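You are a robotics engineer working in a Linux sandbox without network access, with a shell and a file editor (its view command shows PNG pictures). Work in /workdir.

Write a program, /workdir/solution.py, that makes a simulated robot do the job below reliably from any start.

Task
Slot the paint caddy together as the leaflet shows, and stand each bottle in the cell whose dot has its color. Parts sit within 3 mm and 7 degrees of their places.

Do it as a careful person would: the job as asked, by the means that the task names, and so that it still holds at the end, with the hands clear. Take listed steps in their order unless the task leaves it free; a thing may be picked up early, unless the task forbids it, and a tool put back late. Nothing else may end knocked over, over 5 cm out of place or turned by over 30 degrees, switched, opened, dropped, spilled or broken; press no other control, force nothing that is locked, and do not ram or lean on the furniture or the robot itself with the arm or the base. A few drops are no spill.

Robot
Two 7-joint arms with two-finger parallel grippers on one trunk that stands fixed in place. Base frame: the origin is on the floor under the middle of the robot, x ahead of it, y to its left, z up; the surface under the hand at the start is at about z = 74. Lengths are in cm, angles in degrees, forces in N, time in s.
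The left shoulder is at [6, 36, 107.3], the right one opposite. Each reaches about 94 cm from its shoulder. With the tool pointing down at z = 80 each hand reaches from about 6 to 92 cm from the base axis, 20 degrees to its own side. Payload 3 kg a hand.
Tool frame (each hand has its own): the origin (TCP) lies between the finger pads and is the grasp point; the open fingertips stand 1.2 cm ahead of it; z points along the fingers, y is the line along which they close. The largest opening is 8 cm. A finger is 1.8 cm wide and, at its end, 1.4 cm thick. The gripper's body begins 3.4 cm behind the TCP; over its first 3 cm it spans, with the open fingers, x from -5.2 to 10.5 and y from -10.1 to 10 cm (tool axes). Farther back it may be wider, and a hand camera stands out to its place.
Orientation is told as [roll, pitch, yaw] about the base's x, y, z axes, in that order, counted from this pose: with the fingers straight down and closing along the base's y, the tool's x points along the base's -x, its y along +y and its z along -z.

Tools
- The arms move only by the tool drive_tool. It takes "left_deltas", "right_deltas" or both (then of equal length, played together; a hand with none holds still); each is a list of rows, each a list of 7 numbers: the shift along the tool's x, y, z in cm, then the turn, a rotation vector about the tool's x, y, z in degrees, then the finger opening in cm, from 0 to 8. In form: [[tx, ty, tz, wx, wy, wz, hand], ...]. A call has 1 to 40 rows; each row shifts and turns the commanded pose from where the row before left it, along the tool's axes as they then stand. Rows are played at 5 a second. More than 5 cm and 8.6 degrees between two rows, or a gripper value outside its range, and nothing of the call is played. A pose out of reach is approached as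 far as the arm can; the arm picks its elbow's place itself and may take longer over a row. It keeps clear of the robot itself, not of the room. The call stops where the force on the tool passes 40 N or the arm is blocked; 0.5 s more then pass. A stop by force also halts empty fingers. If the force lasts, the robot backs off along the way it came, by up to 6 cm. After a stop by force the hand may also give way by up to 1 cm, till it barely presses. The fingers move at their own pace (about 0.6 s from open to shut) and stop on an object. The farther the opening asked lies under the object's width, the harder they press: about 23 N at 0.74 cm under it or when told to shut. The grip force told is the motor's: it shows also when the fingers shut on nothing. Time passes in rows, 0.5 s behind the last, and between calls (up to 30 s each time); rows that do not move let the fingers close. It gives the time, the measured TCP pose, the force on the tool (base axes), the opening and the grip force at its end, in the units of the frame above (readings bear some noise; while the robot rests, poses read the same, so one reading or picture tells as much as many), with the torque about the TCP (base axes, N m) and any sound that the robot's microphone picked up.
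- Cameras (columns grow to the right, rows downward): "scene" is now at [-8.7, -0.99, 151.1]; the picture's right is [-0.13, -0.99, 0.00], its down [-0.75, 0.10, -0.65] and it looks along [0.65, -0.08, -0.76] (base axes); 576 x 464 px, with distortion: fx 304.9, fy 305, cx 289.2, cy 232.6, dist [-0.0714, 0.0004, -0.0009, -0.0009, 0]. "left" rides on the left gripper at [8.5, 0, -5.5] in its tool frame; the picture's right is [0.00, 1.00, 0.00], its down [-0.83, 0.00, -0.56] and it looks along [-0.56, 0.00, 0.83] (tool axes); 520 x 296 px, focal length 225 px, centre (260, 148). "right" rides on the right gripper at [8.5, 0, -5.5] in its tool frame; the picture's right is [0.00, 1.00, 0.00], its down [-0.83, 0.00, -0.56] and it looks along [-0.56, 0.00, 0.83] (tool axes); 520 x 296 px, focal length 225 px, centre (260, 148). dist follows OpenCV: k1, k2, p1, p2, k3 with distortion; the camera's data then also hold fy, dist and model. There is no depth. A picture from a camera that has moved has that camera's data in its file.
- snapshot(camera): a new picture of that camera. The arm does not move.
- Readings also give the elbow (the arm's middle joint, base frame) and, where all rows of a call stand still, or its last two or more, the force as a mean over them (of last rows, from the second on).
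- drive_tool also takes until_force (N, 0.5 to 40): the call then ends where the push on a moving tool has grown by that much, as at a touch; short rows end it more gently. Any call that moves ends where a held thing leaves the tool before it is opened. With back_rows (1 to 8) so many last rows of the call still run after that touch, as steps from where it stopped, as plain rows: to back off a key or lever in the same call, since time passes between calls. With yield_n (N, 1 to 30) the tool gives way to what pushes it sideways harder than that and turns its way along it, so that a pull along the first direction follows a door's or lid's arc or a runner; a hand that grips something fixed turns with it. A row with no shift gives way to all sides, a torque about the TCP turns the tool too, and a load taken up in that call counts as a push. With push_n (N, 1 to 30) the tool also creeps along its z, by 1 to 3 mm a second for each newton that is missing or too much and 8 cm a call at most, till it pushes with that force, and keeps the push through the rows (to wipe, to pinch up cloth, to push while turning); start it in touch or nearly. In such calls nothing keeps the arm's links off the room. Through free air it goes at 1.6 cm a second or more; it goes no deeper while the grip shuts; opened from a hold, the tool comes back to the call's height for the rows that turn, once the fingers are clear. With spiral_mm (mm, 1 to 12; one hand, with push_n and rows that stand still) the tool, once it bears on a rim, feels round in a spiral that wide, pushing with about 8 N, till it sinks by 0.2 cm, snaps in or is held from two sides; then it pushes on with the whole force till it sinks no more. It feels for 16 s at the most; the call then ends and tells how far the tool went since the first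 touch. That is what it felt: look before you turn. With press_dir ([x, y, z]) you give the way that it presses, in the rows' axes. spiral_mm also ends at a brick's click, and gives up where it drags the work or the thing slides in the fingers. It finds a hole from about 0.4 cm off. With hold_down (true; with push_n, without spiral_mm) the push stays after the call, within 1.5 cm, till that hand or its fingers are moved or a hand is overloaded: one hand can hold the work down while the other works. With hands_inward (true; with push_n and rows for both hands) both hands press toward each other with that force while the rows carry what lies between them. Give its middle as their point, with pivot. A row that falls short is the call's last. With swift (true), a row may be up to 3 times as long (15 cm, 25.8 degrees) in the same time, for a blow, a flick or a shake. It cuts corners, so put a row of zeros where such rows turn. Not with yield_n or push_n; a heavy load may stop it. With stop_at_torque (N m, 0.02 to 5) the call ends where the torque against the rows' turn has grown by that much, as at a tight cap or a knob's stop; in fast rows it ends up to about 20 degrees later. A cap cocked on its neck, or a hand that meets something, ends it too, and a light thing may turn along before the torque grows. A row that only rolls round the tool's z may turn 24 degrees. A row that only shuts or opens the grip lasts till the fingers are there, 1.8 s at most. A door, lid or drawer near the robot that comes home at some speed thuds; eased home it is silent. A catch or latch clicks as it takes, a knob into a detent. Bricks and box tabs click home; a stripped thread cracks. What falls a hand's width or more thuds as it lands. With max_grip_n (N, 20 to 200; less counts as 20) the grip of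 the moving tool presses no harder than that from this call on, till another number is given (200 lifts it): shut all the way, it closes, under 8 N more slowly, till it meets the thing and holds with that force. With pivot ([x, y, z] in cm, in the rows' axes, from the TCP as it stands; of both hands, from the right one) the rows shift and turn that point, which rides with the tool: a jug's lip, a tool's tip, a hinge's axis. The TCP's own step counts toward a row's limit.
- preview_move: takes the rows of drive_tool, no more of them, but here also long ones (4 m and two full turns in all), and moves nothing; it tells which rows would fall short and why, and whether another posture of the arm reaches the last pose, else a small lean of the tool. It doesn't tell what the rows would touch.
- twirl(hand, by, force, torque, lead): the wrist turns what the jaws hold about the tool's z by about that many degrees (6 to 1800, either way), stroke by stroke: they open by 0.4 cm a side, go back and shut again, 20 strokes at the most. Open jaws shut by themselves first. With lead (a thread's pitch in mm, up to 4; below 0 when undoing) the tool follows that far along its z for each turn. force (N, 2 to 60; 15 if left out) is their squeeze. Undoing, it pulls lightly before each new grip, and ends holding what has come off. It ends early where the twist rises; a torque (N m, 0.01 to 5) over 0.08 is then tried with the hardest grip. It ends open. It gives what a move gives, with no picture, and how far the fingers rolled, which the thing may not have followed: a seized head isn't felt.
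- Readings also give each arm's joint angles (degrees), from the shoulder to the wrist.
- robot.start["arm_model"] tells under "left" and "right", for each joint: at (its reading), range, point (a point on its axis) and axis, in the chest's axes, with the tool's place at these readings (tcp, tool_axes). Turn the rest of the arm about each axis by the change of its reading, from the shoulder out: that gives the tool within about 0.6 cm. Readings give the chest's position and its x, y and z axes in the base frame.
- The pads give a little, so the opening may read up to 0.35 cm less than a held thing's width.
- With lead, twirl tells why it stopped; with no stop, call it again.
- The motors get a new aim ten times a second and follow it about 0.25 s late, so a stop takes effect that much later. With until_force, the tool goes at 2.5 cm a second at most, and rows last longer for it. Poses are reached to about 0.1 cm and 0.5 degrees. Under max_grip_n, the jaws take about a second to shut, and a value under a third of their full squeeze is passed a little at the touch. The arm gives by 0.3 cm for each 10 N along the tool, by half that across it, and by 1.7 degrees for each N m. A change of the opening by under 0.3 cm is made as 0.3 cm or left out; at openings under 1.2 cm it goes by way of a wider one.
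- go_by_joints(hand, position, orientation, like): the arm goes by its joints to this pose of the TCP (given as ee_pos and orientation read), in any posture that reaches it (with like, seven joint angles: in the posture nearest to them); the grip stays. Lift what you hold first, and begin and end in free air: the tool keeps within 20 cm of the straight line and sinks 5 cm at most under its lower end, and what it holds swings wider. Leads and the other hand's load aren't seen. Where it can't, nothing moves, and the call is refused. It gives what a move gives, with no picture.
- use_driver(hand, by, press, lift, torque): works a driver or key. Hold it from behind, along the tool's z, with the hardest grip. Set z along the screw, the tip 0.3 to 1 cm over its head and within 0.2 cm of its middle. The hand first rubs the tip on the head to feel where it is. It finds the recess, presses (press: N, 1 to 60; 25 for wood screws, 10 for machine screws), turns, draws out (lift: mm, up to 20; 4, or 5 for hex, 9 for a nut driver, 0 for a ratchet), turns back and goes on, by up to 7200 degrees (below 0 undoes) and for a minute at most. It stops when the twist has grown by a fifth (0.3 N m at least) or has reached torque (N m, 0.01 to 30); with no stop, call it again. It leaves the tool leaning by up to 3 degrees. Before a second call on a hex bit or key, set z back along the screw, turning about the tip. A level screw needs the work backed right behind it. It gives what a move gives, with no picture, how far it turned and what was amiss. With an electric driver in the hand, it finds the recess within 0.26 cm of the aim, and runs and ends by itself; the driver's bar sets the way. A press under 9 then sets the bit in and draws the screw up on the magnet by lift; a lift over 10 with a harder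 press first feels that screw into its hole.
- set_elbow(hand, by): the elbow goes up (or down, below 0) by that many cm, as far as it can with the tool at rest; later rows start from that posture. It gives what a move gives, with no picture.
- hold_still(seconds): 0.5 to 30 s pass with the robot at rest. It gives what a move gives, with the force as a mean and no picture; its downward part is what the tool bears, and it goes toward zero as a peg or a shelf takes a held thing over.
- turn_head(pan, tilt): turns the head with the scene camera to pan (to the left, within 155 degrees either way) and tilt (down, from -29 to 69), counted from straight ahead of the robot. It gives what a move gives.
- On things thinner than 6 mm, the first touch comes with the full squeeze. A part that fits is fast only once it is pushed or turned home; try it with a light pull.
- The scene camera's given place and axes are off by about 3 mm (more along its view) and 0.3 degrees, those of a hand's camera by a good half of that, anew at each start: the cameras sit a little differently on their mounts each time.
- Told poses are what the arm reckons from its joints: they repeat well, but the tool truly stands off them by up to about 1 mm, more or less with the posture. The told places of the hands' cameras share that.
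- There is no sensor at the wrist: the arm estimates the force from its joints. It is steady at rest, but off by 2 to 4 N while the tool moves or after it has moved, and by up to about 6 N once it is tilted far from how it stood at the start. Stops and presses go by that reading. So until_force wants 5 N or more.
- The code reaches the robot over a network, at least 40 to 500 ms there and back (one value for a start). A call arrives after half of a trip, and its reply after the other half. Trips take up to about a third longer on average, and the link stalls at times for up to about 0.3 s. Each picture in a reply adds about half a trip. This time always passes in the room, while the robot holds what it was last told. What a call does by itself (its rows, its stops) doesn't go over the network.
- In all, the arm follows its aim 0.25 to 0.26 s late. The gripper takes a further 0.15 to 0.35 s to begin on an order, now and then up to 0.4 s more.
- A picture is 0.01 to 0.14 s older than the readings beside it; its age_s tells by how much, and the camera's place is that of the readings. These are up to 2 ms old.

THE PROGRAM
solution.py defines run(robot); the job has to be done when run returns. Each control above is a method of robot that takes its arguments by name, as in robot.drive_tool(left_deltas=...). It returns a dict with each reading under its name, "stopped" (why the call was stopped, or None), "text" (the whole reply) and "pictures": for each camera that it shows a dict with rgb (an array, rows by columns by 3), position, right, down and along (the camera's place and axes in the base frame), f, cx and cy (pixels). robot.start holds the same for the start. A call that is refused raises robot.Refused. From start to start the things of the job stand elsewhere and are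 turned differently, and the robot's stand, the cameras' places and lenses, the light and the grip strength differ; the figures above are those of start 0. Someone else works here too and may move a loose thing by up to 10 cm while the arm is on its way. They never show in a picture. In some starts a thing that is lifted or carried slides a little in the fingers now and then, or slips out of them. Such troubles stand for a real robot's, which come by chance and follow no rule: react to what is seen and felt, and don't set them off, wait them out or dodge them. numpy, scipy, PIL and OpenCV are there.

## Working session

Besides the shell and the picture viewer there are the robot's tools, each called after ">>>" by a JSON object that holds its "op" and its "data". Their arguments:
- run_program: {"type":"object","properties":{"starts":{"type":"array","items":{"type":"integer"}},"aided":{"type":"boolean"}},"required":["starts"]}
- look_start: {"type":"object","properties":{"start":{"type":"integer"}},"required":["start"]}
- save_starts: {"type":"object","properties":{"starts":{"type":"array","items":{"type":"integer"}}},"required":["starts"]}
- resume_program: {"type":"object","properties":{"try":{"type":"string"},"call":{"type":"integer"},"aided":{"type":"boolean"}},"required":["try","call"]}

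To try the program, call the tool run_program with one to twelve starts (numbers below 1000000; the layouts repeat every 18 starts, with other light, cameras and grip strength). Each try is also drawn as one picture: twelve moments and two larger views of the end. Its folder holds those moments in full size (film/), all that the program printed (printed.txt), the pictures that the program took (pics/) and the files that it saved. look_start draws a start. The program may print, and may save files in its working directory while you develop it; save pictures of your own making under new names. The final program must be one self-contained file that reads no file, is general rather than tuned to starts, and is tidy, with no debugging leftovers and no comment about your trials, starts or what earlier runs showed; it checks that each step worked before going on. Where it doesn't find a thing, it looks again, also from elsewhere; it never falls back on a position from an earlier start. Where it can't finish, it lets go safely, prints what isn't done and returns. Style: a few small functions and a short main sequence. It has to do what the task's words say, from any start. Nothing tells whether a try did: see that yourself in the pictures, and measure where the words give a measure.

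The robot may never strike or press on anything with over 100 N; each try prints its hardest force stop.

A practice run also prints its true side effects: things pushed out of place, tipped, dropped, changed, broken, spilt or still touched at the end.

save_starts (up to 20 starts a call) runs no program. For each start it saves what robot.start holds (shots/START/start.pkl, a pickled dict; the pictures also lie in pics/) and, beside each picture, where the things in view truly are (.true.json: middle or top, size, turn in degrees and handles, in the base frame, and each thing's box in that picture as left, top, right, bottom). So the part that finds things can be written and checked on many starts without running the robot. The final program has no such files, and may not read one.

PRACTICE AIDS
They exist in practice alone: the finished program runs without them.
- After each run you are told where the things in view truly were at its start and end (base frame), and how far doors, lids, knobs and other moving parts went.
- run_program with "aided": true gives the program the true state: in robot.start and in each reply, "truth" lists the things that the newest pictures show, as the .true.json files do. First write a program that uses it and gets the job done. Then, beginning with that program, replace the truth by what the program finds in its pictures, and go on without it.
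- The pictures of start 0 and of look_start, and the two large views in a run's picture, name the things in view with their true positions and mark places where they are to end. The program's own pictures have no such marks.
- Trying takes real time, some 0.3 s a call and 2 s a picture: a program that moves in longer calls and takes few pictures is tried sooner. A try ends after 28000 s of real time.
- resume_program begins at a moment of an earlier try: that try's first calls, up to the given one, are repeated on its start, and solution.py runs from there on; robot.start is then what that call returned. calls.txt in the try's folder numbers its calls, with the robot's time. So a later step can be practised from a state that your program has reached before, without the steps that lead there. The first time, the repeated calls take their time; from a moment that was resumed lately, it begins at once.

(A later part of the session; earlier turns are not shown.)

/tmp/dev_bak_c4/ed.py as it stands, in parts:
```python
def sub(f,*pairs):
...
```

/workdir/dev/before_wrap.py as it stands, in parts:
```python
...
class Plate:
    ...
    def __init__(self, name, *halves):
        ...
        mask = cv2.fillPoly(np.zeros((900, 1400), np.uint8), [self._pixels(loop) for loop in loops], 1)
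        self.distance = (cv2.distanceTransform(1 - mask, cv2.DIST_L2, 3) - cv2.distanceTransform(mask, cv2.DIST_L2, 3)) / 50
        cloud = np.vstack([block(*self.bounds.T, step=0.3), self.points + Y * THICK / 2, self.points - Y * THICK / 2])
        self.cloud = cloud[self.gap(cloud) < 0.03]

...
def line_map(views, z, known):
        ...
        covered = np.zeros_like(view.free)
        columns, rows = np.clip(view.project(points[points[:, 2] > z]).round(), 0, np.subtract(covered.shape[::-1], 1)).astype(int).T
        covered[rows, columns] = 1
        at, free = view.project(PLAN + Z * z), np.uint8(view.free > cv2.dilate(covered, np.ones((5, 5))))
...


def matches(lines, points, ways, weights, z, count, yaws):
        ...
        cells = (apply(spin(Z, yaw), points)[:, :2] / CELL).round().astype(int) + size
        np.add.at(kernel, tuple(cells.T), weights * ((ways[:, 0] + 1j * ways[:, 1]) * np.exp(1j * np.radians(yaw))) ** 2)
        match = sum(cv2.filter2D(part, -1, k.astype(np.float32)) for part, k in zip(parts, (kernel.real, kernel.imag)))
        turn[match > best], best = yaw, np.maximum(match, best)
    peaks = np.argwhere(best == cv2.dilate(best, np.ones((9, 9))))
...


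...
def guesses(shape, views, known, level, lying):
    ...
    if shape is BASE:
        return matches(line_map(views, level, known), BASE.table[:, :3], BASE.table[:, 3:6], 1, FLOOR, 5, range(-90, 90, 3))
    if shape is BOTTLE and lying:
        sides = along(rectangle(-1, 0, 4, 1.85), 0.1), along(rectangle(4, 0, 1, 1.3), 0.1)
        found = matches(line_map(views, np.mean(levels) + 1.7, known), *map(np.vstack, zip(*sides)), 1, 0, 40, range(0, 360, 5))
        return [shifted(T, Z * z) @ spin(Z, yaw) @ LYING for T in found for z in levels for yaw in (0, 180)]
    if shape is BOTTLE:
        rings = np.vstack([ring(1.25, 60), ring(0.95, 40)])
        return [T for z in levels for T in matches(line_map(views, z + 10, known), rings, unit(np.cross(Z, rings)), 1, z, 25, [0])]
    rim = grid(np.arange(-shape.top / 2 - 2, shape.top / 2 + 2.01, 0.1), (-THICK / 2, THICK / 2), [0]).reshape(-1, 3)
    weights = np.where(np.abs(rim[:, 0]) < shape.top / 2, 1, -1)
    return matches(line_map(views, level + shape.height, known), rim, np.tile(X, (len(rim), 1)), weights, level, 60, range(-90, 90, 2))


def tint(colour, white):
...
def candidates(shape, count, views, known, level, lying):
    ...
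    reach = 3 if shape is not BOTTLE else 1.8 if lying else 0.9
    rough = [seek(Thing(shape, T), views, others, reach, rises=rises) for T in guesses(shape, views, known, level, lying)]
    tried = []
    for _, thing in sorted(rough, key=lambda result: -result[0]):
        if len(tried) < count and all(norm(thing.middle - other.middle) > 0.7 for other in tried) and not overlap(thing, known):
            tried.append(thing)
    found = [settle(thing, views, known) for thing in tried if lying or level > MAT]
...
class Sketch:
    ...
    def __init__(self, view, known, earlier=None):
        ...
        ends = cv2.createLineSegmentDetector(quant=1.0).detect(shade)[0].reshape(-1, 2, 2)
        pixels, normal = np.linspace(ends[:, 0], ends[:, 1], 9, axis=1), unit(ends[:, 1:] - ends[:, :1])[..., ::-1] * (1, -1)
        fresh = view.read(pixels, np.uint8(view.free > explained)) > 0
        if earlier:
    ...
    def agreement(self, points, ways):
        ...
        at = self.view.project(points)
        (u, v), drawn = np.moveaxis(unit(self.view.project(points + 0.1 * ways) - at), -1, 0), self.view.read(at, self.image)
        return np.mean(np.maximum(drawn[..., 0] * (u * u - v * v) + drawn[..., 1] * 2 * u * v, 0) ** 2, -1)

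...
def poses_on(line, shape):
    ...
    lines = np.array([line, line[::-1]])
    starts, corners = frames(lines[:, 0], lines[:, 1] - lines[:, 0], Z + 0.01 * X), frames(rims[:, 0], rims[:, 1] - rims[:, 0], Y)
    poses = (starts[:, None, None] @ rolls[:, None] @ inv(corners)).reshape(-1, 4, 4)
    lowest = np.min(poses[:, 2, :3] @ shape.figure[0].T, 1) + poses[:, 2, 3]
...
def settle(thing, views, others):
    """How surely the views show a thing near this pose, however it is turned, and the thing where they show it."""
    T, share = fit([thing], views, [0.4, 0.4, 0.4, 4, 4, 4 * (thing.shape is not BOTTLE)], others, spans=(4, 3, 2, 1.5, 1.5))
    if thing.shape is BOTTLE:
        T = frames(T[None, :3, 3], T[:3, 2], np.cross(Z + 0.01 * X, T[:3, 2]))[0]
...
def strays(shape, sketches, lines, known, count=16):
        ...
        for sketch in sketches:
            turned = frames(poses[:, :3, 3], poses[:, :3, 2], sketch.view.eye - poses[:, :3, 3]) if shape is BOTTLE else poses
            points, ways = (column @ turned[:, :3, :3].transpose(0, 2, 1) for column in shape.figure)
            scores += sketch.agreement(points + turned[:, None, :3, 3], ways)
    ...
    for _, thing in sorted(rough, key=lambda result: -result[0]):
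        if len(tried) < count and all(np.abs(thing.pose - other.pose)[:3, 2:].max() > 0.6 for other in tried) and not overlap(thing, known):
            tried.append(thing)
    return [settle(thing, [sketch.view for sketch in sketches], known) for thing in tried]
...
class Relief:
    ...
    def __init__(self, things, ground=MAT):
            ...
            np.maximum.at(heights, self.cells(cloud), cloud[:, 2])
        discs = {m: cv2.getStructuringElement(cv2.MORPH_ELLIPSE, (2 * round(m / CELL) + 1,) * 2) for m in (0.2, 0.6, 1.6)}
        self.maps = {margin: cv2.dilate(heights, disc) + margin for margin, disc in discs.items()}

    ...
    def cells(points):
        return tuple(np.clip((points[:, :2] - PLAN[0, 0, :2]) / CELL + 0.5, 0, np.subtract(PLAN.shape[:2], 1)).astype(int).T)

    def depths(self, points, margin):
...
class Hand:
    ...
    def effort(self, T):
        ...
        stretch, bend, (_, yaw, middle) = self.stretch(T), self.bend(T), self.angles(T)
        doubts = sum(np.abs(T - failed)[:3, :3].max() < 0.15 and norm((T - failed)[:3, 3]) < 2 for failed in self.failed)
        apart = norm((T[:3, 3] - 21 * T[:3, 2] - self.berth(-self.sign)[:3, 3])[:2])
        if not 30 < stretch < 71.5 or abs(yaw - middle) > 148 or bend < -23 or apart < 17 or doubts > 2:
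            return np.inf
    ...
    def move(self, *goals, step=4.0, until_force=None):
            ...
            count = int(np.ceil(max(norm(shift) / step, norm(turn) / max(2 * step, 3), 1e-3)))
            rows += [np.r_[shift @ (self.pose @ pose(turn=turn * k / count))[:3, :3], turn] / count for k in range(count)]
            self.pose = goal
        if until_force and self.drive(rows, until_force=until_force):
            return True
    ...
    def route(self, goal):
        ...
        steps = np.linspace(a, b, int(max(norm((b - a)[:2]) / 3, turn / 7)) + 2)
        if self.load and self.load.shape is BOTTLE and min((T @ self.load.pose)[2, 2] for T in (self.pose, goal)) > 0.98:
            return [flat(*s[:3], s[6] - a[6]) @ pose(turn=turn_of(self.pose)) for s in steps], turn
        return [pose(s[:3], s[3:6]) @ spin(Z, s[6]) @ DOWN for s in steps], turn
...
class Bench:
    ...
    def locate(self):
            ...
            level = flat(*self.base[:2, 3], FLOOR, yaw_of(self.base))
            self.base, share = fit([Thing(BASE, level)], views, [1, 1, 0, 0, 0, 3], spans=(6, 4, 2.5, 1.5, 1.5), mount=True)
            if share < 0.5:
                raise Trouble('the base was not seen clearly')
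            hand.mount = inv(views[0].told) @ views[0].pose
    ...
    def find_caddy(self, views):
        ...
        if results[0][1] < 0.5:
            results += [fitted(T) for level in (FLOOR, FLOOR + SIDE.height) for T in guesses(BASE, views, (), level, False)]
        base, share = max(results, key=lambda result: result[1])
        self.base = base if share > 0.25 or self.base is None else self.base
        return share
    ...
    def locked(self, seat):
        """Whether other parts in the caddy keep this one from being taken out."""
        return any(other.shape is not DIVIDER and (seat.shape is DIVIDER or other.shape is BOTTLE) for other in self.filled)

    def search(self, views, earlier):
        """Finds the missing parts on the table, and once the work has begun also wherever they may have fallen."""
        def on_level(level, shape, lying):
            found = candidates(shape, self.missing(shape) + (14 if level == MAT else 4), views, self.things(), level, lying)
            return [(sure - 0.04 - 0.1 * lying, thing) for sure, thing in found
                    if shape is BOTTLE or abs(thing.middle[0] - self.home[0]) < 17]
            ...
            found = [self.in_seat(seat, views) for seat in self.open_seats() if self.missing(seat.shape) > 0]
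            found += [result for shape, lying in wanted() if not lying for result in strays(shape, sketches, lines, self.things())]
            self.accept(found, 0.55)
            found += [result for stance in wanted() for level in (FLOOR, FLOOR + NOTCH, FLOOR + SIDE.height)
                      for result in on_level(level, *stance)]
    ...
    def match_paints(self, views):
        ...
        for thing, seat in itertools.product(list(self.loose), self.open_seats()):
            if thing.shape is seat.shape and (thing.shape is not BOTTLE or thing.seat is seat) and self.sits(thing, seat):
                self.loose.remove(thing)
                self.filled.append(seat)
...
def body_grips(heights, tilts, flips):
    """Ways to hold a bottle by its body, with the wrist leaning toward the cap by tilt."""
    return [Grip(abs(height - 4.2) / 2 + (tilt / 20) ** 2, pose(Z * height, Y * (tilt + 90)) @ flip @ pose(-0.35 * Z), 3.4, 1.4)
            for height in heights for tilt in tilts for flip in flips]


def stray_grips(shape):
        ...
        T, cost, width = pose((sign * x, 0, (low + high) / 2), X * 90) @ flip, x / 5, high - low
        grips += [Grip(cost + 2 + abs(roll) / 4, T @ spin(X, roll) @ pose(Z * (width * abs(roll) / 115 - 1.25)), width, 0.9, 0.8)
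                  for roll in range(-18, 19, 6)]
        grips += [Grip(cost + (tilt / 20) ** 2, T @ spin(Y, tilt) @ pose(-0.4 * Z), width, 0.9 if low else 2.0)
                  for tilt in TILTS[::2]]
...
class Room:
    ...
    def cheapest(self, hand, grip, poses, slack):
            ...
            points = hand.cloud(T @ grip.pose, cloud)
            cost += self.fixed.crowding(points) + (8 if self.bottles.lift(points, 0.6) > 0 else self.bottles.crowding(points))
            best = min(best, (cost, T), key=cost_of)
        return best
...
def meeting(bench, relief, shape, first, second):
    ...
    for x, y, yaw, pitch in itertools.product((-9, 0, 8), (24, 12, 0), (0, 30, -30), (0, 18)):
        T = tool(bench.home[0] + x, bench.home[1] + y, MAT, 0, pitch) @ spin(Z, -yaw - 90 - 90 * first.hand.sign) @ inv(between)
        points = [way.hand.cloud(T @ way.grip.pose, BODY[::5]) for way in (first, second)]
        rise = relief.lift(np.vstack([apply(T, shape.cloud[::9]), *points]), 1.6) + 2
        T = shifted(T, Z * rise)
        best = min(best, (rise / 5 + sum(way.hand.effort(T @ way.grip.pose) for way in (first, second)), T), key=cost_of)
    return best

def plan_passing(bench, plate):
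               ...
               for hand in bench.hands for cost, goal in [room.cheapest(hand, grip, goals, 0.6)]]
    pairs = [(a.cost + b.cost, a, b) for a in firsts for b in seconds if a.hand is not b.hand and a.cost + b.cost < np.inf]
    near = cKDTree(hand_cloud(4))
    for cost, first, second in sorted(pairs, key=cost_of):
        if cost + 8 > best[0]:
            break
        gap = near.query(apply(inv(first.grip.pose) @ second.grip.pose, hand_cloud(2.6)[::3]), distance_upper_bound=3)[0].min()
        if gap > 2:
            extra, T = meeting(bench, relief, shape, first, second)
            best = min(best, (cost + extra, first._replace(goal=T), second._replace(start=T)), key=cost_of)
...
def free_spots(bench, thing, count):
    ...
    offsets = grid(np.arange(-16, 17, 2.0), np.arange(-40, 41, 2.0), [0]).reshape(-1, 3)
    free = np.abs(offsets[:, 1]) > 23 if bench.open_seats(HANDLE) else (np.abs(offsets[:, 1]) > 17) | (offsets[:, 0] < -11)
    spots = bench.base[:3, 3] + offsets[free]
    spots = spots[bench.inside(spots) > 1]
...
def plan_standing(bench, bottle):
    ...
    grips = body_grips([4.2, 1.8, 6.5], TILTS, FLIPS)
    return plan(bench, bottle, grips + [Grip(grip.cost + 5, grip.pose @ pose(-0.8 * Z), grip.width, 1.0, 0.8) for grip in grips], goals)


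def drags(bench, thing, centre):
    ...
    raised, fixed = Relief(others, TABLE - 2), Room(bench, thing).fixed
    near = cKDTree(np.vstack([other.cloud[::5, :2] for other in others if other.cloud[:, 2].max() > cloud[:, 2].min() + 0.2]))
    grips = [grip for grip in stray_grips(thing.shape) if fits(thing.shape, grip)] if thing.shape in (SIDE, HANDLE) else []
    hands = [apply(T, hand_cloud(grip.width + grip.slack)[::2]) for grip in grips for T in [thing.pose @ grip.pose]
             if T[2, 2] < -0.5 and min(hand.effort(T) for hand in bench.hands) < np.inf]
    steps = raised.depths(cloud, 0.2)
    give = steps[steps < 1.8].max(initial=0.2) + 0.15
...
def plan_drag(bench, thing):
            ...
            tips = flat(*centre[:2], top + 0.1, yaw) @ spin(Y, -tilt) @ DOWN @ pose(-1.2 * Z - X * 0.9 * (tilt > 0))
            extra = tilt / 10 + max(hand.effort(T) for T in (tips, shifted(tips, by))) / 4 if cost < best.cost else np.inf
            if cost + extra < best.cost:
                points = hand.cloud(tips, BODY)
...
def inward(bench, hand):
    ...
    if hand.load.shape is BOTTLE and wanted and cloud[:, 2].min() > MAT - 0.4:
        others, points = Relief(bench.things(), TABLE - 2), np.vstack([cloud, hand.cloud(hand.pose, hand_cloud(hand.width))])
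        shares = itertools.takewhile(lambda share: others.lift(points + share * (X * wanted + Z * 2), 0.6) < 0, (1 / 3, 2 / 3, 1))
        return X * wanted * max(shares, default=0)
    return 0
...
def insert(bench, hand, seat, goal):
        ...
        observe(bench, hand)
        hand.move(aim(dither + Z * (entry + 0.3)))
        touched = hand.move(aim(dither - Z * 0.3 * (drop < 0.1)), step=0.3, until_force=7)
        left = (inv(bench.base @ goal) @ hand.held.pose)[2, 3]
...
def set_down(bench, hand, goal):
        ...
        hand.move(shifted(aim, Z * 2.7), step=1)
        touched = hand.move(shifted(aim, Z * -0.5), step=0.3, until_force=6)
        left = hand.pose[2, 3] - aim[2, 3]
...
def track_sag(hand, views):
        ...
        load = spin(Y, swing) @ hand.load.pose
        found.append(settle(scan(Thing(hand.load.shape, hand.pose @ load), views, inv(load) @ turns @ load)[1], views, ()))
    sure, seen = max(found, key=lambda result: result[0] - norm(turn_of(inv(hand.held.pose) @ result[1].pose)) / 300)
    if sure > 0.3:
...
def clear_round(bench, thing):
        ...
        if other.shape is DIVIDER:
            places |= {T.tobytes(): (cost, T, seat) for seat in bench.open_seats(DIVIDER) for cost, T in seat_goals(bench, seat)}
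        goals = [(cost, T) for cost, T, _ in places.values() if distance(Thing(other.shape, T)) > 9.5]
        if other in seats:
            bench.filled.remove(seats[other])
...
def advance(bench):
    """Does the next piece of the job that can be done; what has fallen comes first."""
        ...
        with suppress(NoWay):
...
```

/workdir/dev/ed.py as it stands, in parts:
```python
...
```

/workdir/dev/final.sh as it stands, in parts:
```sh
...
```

```bash
cd /workdir && cp -r dev/p[0-9]*_*.py /tmp/ && cat > dev/wrap.py <<'EOF'
from ed import sub
sub('p2_shapes.py',
("""        self.distance = (cv2.distanceTransform(1 - mask, cv2.DIST_L2, 3) - cv2.distanceTransform(mask, cv2.DIST_L2, 3)) / 50
""","""        self.distance = (cv2.distanceTransform(1 - mask, cv2.DIST_L2, 3)
                         - cv2.distanceTransform(mask, cv2.DIST_L2, 3)) / 50
"""))
sub('p4_find.py',
("""        columns, rows = np.clip(view.project(points[points[:, 2] > z]).round(), 0, np.subtract(covered.shape[::-1], 1)).astype(int).T
""","""        pixels = view.project(points[points[:, 2] > z]).round()
        columns, rows = np.clip(pixels, 0, np.subtract(covered.shape[::-1], 1)).astype(int).T
"""),
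("""        np.add.at(kernel, tuple(cells.T), weights * ((ways[:, 0] + 1j * ways[:, 1]) * np.exp(1j * np.radians(yaw))) ** 2)
""","""        np.add.at(kernel, tuple(cells.T),
                  weights * ((ways[:, 0] + 1j * ways[:, 1]) * np.exp(1j * np.radians(yaw))) ** 2)
"""),
("""        return matches(line_map(views, level, known), BASE.table[:, :3], BASE.table[:, 3:6], 1, FLOOR, 5, range(-90, 90, 3))
""","""        return matches(line_map(views, level, known), BASE.table[:, :3], BASE.table[:, 3:6],
                       1, FLOOR, 5, range(-90, 90, 3))
"""),
("""        found = matches(line_map(views, np.mean(levels) + 1.7, known), *map(np.vstack, zip(*sides)), 1, 0, 40, range(0, 360, 5))
""","""        found = matches(line_map(views, np.mean(levels) + 1.7, known), *map(np.vstack, zip(*sides)),
                        1, 0, 40, range(0, 360, 5))
"""),
("""        return [T for z in levels for T in matches(line_map(views, z + 10, known), rings, unit(np.cross(Z, rings)), 1, z, 25, [0])]
""","""        return [T for z in levels
                for T in matches(line_map(views, z + 10, known), rings, unit(np.cross(Z, rings)), 1, z, 25, [0])]
"""),
("""    return matches(line_map(views, level + shape.height, known), rim, np.tile(X, (len(rim), 1)), weights, level, 60, range(-90, 90, 2))
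""","""    return matches(line_map(views, level + shape.height, known), rim, np.tile(X, (len(rim), 1)),
                   weights, level, 60, range(-90, 90, 2))
"""),
("""    rough = [seek(Thing(shape, T), views, others, reach, rises=rises) for T in guesses(shape, views, known, level, lying)]
""","""    rough = [seek(Thing(shape, T), views, others, reach, rises=rises)
             for T in guesses(shape, views, known, level, lying)]
"""),
("""        if len(tried) < count and all(norm(thing.middle - other.middle) > 0.7 for other in tried) and not overlap(thing, known):
""","""        if (len(tried) < count and all(norm(thing.middle - other.middle) > 0.7 for other in tried)
                and not overlap(thing, known)):
"""),
("""        pixels, normal = np.linspace(ends[:, 0], ends[:, 1], 9, axis=1), unit(ends[:, 1:] - ends[:, :1])[..., ::-1] * (1, -1)
""","""        pixels = np.linspace(ends[:, 0], ends[:, 1], 9, axis=1)
        normal = unit(ends[:, 1:] - ends[:, :1])[..., ::-1] * (1, -1)
"""),
("""        (u, v), drawn = np.moveaxis(unit(self.view.project(points + 0.1 * ways) - at), -1, 0), self.view.read(at, self.image)
""","""        u, v = np.moveaxis(unit(self.view.project(points + 0.1 * ways) - at), -1, 0)
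        drawn = self.view.read(at, self.image)
"""),
("""    starts, corners = frames(lines[:, 0], lines[:, 1] - lines[:, 0], Z + 0.01 * X), frames(rims[:, 0], rims[:, 1] - rims[:, 0], Y)
""","""    starts = frames(lines[:, 0], lines[:, 1] - lines[:, 0], Z + 0.01 * X)
    corners = frames(rims[:, 0], rims[:, 1] - rims[:, 0], Y)
"""),
("""    T, share = fit([thing], views, [0.4, 0.4, 0.4, 4, 4, 4 * (thing.shape is not BOTTLE)], others, spans=(4, 3, 2, 1.5, 1.5))
""","""    spread = [0.4, 0.4, 0.4, 4, 4, 4 * (thing.shape is not BOTTLE)]
    T, share = fit([thing], views, spread, others, spans=(4, 3, 2, 1.5, 1.5))
"""),
("""            turned = frames(poses[:, :3, 3], poses[:, :3, 2], sketch.view.eye - poses[:, :3, 3]) if shape is BOTTLE else poses
""","""            turned = (frames(poses[:, :3, 3], poses[:, :3, 2], sketch.view.eye - poses[:, :3, 3])
                      if shape is BOTTLE else poses)
"""),
("""        if len(tried) < count and all(np.abs(thing.pose - other.pose)[:3, 2:].max() > 0.6 for other in tried) and not overlap(thing, known):
""","""        if (len(tried) < count and all(np.abs(thing.pose - other.pose)[:3, 2:].max() > 0.6 for other in tried)
                and not overlap(thing, known)):
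"""))
sub('p5_hand.py',
("""        discs = {m: cv2.getStructuringElement(cv2.MORPH_ELLIPSE, (2 * round(m / CELL) + 1,) * 2) for m in (0.2, 0.6, 1.6)}
""","""        discs = {margin: cv2.getStructuringElement(cv2.MORPH_ELLIPSE, (2 * round(margin / CELL) + 1,) * 2)
                 for margin in (0.2, 0.6, 1.6)}
"""),
("""        return tuple(np.clip((points[:, :2] - PLAN[0, 0, :2]) / CELL + 0.5, 0, np.subtract(PLAN.shape[:2], 1)).astype(int).T)
""","""        cells = (points[:, :2] - PLAN[0, 0, :2]) / CELL + 0.5
        return tuple(np.clip(cells, 0, np.subtract(PLAN.shape[:2], 1)).astype(int).T)
"""),
("""        doubts = sum(np.abs(T - failed)[:3, :3].max() < 0.15 and norm((T - failed)[:3, 3]) < 2 for failed in self.failed)
""","""        doubts = sum(np.abs(T - failed)[:3, :3].max() < 0.15 and norm((T - failed)[:3, 3]) < 2
                     for failed in self.failed)
"""),
("""            rows += [np.r_[shift @ (self.pose @ pose(turn=turn * k / count))[:3, :3], turn] / count for k in range(count)]
""","""            rows += [np.r_[shift @ (self.pose @ pose(turn=turn * k / count))[:3, :3], turn] / count
                     for k in range(count)]
"""),
("""        if self.load and self.load.shape is BOTTLE and min((T @ self.load.pose)[2, 2] for T in (self.pose, goal)) > 0.98:
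""","""        if (self.load and self.load.shape is BOTTLE
                and min((T @ self.load.pose)[2, 2] for T in (self.pose, goal)) > 0.98):
"""))
sub('p6_bench.py',
("""            self.base, share = fit([Thing(BASE, level)], views, [1, 1, 0, 0, 0, 3], spans=(6, 4, 2.5, 1.5, 1.5), mount=True)
""","""            self.base, share = fit([Thing(BASE, level)], views, [1, 1, 0, 0, 0, 3],
                                   spans=(6, 4, 2.5, 1.5, 1.5), mount=True)
"""),
("""            results += [fitted(T) for level in (FLOOR, FLOOR + SIDE.height) for T in guesses(BASE, views, (), level, False)]
""","""            results += [fitted(T) for level in (FLOOR, FLOOR + SIDE.height)
                        for T in guesses(BASE, views, (), level, False)]
"""),
("""        return any(other.shape is not DIVIDER and (seat.shape is DIVIDER or other.shape is BOTTLE) for other in self.filled)
""","""        return any(other.shape is not DIVIDER and (seat.shape is DIVIDER or other.shape is BOTTLE)
                   for other in self.filled)
"""),
("""            found = candidates(shape, self.missing(shape) + (14 if level == MAT else 4), views, self.things(), level, lying)
""","""            count = self.missing(shape) + (14 if level == MAT else 4)
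            found = candidates(shape, count, views, self.things(), level, lying)
"""),
("""            found += [result for shape, lying in wanted() if not lying for result in strays(shape, sketches, lines, self.things())]
""","""            found += [result for shape, lying in wanted() if not lying
                      for result in strays(shape, sketches, lines, self.things())]
"""),
("""            if thing.shape is seat.shape and (thing.shape is not BOTTLE or thing.seat is seat) and self.sits(thing, seat):
""","""            if (thing.shape is seat.shape and (thing.shape is not BOTTLE or thing.seat is seat)
                    and self.sits(thing, seat)):
"""))
sub('p7_plan.py',
("""    return [Grip(abs(height - 4.2) / 2 + (tilt / 20) ** 2, pose(Z * height, Y * (tilt + 90)) @ flip @ pose(-0.35 * Z), 3.4, 1.4)
""","""    return [Grip(abs(height - 4.2) / 2 + (tilt / 20) ** 2,
                 pose(Z * height, Y * (tilt + 90)) @ flip @ pose(-0.35 * Z), 3.4, 1.4)
"""),
("""        grips += [Grip(cost + 2 + abs(roll) / 4, T @ spin(X, roll) @ pose(Z * (width * abs(roll) / 115 - 1.25)), width, 0.9, 0.8)
                  for roll in range(-18, 19, 6)]
""","""        grips += [Grip(cost + 2 + abs(roll) / 4, T @ spin(X, roll) @ pose(Z * (width * abs(roll) / 115 - 1.25)),
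                       width, 0.9, 0.8) for roll in range(-18, 19, 6)]
"""),
("""            cost += self.fixed.crowding(points) + (8 if self.bottles.lift(points, 0.6) > 0 else self.bottles.crowding(points))
""","""            cost += (self.fixed.crowding(points)
                     + (8 if self.bottles.lift(points, 0.6) > 0 else self.bottles.crowding(points)))
"""),
("""        T = tool(bench.home[0] + x, bench.home[1] + y, MAT, 0, pitch) @ spin(Z, -yaw - 90 - 90 * first.hand.sign) @ inv(between)
""","""        T = (tool(bench.home[0] + x, bench.home[1] + y, MAT, 0, pitch)
             @ spin(Z, -yaw - 90 - 90 * first.hand.sign) @ inv(between))
"""),
("""        best = min(best, (rise / 5 + sum(way.hand.effort(T @ way.grip.pose) for way in (first, second)), T), key=cost_of)
""","""        cost = rise / 5 + sum(way.hand.effort(T @ way.grip.pose) for way in (first, second))
        best = min(best, (cost, T), key=cost_of)
"""),
("""    pairs = [(a.cost + b.cost, a, b) for a in firsts for b in seconds if a.hand is not b.hand and a.cost + b.cost < np.inf]
""","""    pairs = [(a.cost + b.cost, a, b) for a in firsts for b in seconds
             if a.hand is not b.hand and a.cost + b.cost < np.inf]
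"""),
("""        gap = near.query(apply(inv(first.grip.pose) @ second.grip.pose, hand_cloud(2.6)[::3]), distance_upper_bound=3)[0].min()
        if gap > 2:
""","""        taker = apply(inv(first.grip.pose) @ second.grip.pose, hand_cloud(2.6)[::3])
        if near.query(taker, distance_upper_bound=3)[0].min() > 2:
"""),
("""    free = np.abs(offsets[:, 1]) > 23 if bench.open_seats(HANDLE) else (np.abs(offsets[:, 1]) > 17) | (offsets[:, 0] < -11)
""","""    aside = np.abs(offsets[:, 1])
    free = aside > 23 if bench.open_seats(HANDLE) else (aside > 17) | (offsets[:, 0] < -11)
"""),
("""    return plan(bench, bottle, grips + [Grip(grip.cost + 5, grip.pose @ pose(-0.8 * Z), grip.width, 1.0, 0.8) for grip in grips], goals)
""","""    shallow = [Grip(grip.cost + 5, grip.pose @ pose(-0.8 * Z), grip.width, 1.0, 0.8) for grip in grips]
    return plan(bench, bottle, grips + shallow, goals)
"""),
("""    near = cKDTree(np.vstack([other.cloud[::5, :2] for other in others if other.cloud[:, 2].max() > cloud[:, 2].min() + 0.2]))
    grips = [grip for grip in stray_grips(thing.shape) if fits(thing.shape, grip)] if thing.shape in (SIDE, HANDLE) else []
""","""    near = cKDTree(np.vstack([other.cloud[::5, :2] for other in others
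                              if other.cloud[:, 2].max() > cloud[:, 2].min() + 0.2]))
    grips = ([grip for grip in stray_grips(thing.shape) if fits(thing.shape, grip)]
             if thing.shape in (SIDE, HANDLE) else [])
"""),
("""            extra = tilt / 10 + max(hand.effort(T) for T in (tips, shifted(tips, by))) / 4 if cost < best.cost else np.inf
""","""            extra = (tilt / 10 + max(hand.effort(T) for T in (tips, shifted(tips, by))) / 4
                     if cost < best.cost else np.inf)
"""))
sub('p8_steps.py',
("""        others, points = Relief(bench.things(), TABLE - 2), np.vstack([cloud, hand.cloud(hand.pose, hand_cloud(hand.width))])
        shares = itertools.takewhile(lambda share: others.lift(points + share * (X * wanted + Z * 2), 0.6) < 0, (1 / 3, 2 / 3, 1))
""","""        others = Relief(bench.things(), TABLE - 2)
        points = np.vstack([cloud, hand.cloud(hand.pose, hand_cloud(hand.width))])
        shares = itertools.takewhile(lambda share: others.lift(points + share * (X * wanted + Z * 2), 0.6) < 0,
                                     (1 / 3, 2 / 3, 1))
"""),
("""        found.append(settle(scan(Thing(hand.load.shape, hand.pose @ load), views, inv(load) @ turns @ load)[1], views, ()))
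""","""        rough = scan(Thing(hand.load.shape, hand.pose @ load), views, inv(load) @ turns @ load)[1]
        found.append(settle(rough, views, ()))
"""),
("""            places |= {T.tobytes(): (cost, T, seat) for seat in bench.open_seats(DIVIDER) for cost, T in seat_goals(bench, seat)}
""","""            places |= {T.tobytes(): (cost, T, seat) for seat in bench.open_seats(DIVIDER)
                       for cost, T in seat_goals(bench, seat)}
"""),
("""    fallen = sorted((thing for thing in bench.loose if thing.fallen), key=lambda thing: (thing.pose[2, 2] > 0.99, -thing.middle[2]))
""","""    fallen = sorted((thing for thing in bench.loose if thing.fallen),
                    key=lambda thing: (thing.pose[2, 2] > 0.99, -thing.middle[2]))
"""),
("        touched = hand.move(aim(dither","        hand.move(aim(dither"),
("note('  push', dither, touched, ","note('  push', dither, bool(hand.reply['stopped']), "),
("        touched = hand.move(shifted(aim, Z * -0.5)","        hand.move(shifted(aim, Z * -0.5)"),
("note('  down', aside, touched, ","note('  down', aside, bool(hand.reply['stopped']), "))
EOF
cd dev && python3 wrap.py && cd .. && grep -n "gap" dev/p7_plan.py | grep DEV; bash dev/final.sh; awk 'length>120' solution.py | wc -l
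python3 - <<'EOF'
import ast,difflib
a=ast.unparse(ast.parse(open('/workdir/dev/before_wrap.py').read())).splitlines()
b=ast.unparse(ast.parse(open('/workdir/solution.py').read())).splitlines()
for l in difflib.unified_diff(a,b,lineterm='',n=0):
    if not l.startswith('@@'): print(l[:200])
# unused names
t=ast.parse(open('/workdir/solution.py').read())
loads={n.id for n in ast.walk(t) if isinstance(n,ast.Name) and isinstance(n.ctx,ast.Load)}|{n.attr for n in ast.walk(t) if isinstance(n,ast.Attribute) and isinstance(n.ctx,ast.Load)}
for n in ast.walk(t):
    if isinstance(n,(ast.FunctionDef,ast.ClassDef)) and n.name not in loads and not n.name.startswith('__'): print('unused def',n.name)
    if isinstance(n,ast.Attribute) and isinstance(n.ctx,ast.Store) and n.attr not in loads: print('unused attr',n.attr)
    if isinstance(n,ast.FunctionDef):
        st={m.id for m in ast.walk(n) if isinstance(m,ast.Name) and isinstance(m.ctx,ast.Store)}|{a.arg for a in n.args.args}
        ld={m.id for m in ast.walk(n) if isinstance(m,ast.Name) and isinstance(m.ctx,ast.Load)}
        u=st-ld-{'_','self'}
        if u: print('unused local',n.name,u)
for n in t.body:
    if isinstance(n,ast.Assign):
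        for m in ast.walk(n):
            if isinstance(m,ast.Name) and isinstance(m.ctx,ast.Store) and m.id not in loads: print('unused global',m.id)
EOF
```

```text
1782 solution.py
0
0
--- 
+++ 
-        columns, rows = np.clip(view.project(points[points[:, 2] > z]).round(), 0, np.subtract(covered.shape[::-1], 1)).astype(int).T
+        pixels = view.project(points[points[:, 2] > z]).round()
+        columns, rows = np.clip(pixels, 0, np.subtract(covered.shape[::-1], 1)).astype(int).T
-        pixels, normal = (np.linspace(ends[:, 0], ends[:, 1], 9, axis=1), unit(ends[:, 1:] - ends[:, :1])[..., ::-1] * (1, -1))
+        pixels = np.linspace(ends[:, 0], ends[:, 1], 9, axis=1)
+        normal = unit(ends[:, 1:] - ends[:, :1])[..., ::-1] * (1, -1)
-        (u, v), drawn = (np.moveaxis(unit(self.view.project(points + 0.1 * ways) - at), -1, 0), self.view.read(at, self.image))
+        u, v = np.moveaxis(unit(self.view.project(points + 0.1 * ways) - at), -1, 0)
+        drawn = self.view.read(at, self.image)
-    starts, corners = (frames(lines[:, 0], lines[:, 1] - lines[:, 0], Z + 0.01 * X), frames(rims[:, 0], rims[:, 1] - rims[:, 0], Y))
+    starts = frames(lines[:, 0], lines[:, 1] - lines[:, 0], Z + 0.01 * X)
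+    corners = frames(rims[:, 0], rims[:, 1] - rims[:, 0], Y)
-    T, share = fit([thing], views, [0.4, 0.4, 0.4, 4, 4, 4 * (thing.shape is not BOTTLE)], others, spans=(4, 3, 2, 1.5, 1.5))
+    spread = [0.4, 0.4, 0.4, 4, 4, 4 * (thing.shape is not BOTTLE)]
+    T, share = fit([thing], views, spread, others, spans=(4, 3, 2, 1.5, 1.5))
-        discs = {m: cv2.getStructuringElement(cv2.MORPH_ELLIPSE, (2 * round(m / CELL) + 1,) * 2) for m in (0.2, 0.6, 1.6)}
+        discs = {margin: cv2.getStructuringElement(cv2.MORPH_ELLIPSE, (2 * round(margin / CELL) + 1,) * 2) for margin in (0.2, 0.6, 1.6)}
-        return tuple(np.clip((points[:, :2] - PLAN[0, 0, :2]) / CELL + 0.5, 0, np.subtract(PLAN.shape[:2], 1)).astype(int).T)
+        cells = (points[:, :2] - PLAN[0, 0, :2]) / CELL + 0.5
+        return tuple(np.clip(cells, 0, np.subtract(PLAN.shape[:2], 1)).astype(int).T)
-            found = candidates(shape, self.missing(shape) + (14 if level == MAT else 4), views, self.things(), level, lying)
+            count = self.missing(shape) + (14 if level == MAT else 4)
+            found = candidates(shape, count, views, self.things(), level, lying)
-        best = min(best, (rise / 5 + sum((way.hand.effort(T @ way.grip.pose) for way in (first, second))), T), key=cost_of)
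+        cost = rise / 5 + sum((way.hand.effort(T @ way.grip.pose) for way in (first, second)))
+        best = min(best, (cost, T), key=cost_of)
-        gap = near.query(apply(inv(first.grip.pose) @ second.grip.pose, hand_cloud(2.6)[::3]), distance_upper_bound=3)[0].min()
-        if gap > 2:
+        taker = apply(inv(first.grip.pose) @ second.grip.pose, hand_cloud(2.6)[::3])
+        if near.query(taker, distance_upper_bound=3)[0].min() > 2:
-    free = np.abs(offsets[:, 1]) > 23 if bench.open_seats(HANDLE) else (np.abs(offsets[:, 1]) > 17) | (offsets[:, 0] < -11)
+    aside = np.abs(offsets[:, 1])
+    free = aside > 23 if bench.open_seats(HANDLE) else (aside > 17) | (offsets[:, 0] < -11)
-    return plan(bench, bottle, grips + [Grip(grip.cost + 5, grip.pose @ pose(-0.8 * Z), grip.width, 1.0, 0.8) for grip in grips], goals)
+    shallow = [Grip(grip.cost + 5, grip.pose @ pose(-0.8 * Z), grip.width, 1.0, 0.8) for grip in grips]
+    return plan(bench, bottle, grips + shallow, goals)
-        others, points = (Relief(bench.things(), TABLE - 2), np.vstack([cloud, hand.cloud(hand.pose, hand_cloud(hand.width))]))
+        others = Relief(bench.things(), TABLE - 2)
+        points = np.vstack([cloud, hand.cloud(hand.pose, hand_cloud(hand.width))])
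-        touched = hand.move(aim(dither - Z * 0.3 * (drop < 0.1)), step=0.3, until_force=7)
+        hand.move(aim(dither - Z * 0.3 * (drop < 0.1)), step=0.3, until_force=7)
-        touched = hand.move(shifted(aim, Z * -0.5), step=0.3, until_force=6)
+        hand.move(shifted(aim, Z * -0.5), step=0.3, until_force=6)
-        found.append(settle(scan(Thing(hand.load.shape, hand.pose @ load), views, inv(load) @ turns @ load)[1], views, ()))
+        rough = scan(Thing(hand.load.shape, hand.pose @ load), views, inv(load) @ turns @ load)[1]
+        found.append(settle(rough, views, ()))
unused local track {'score'}
unused def run
unused local outline {'eye'}
unused local outline {'eye'}
unused local outline {'eye'}
```

```bash
cd /workdir && grep -n "score" dev/p8_steps.py | cut -c1-260
```

```text
94:    score, thing = scan(Thing(shape, taken), [view], inv(taken) @ poses, others, costs)
99:    note('  track', hand.change, rel(inv(taken) @ T), '%.2f %.2f' % (score, share), true_error(hand.held))  # DEV
121:    score, thing = bench.in_seat(seat, [view])
122:    note('  confirm', rel(inv(bench.seated(seat).pose) @ thing.pose), '%.2f' % score)  # DEV
123:    if score < 0.25 or not bench.sits(thing, seat):
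```

```bash
cd /workdir/dev && python3 - <<'EOF'
from ed import sub
sub('p8_steps.py',
("    score, thing = scan(Thing(shape, taken), [view], inv(taken) @ poses, others, costs)\n","    thing = scan(Thing(shape, taken), [view], inv(taken) @ poses, others, costs)[1]\n"),
("'%.2f %.2f' % (score, share), true_error(hand.held))","'%.2f' % share, true_error(hand.held))"))
EOF
cd .. && bash dev/final.sh && cp solution.py dev/final_b.py && md5sum solution.py
```

```text
1782 solution.py
0
27e5927ebb26c1e455918bf84bbccf04  solution.py
```

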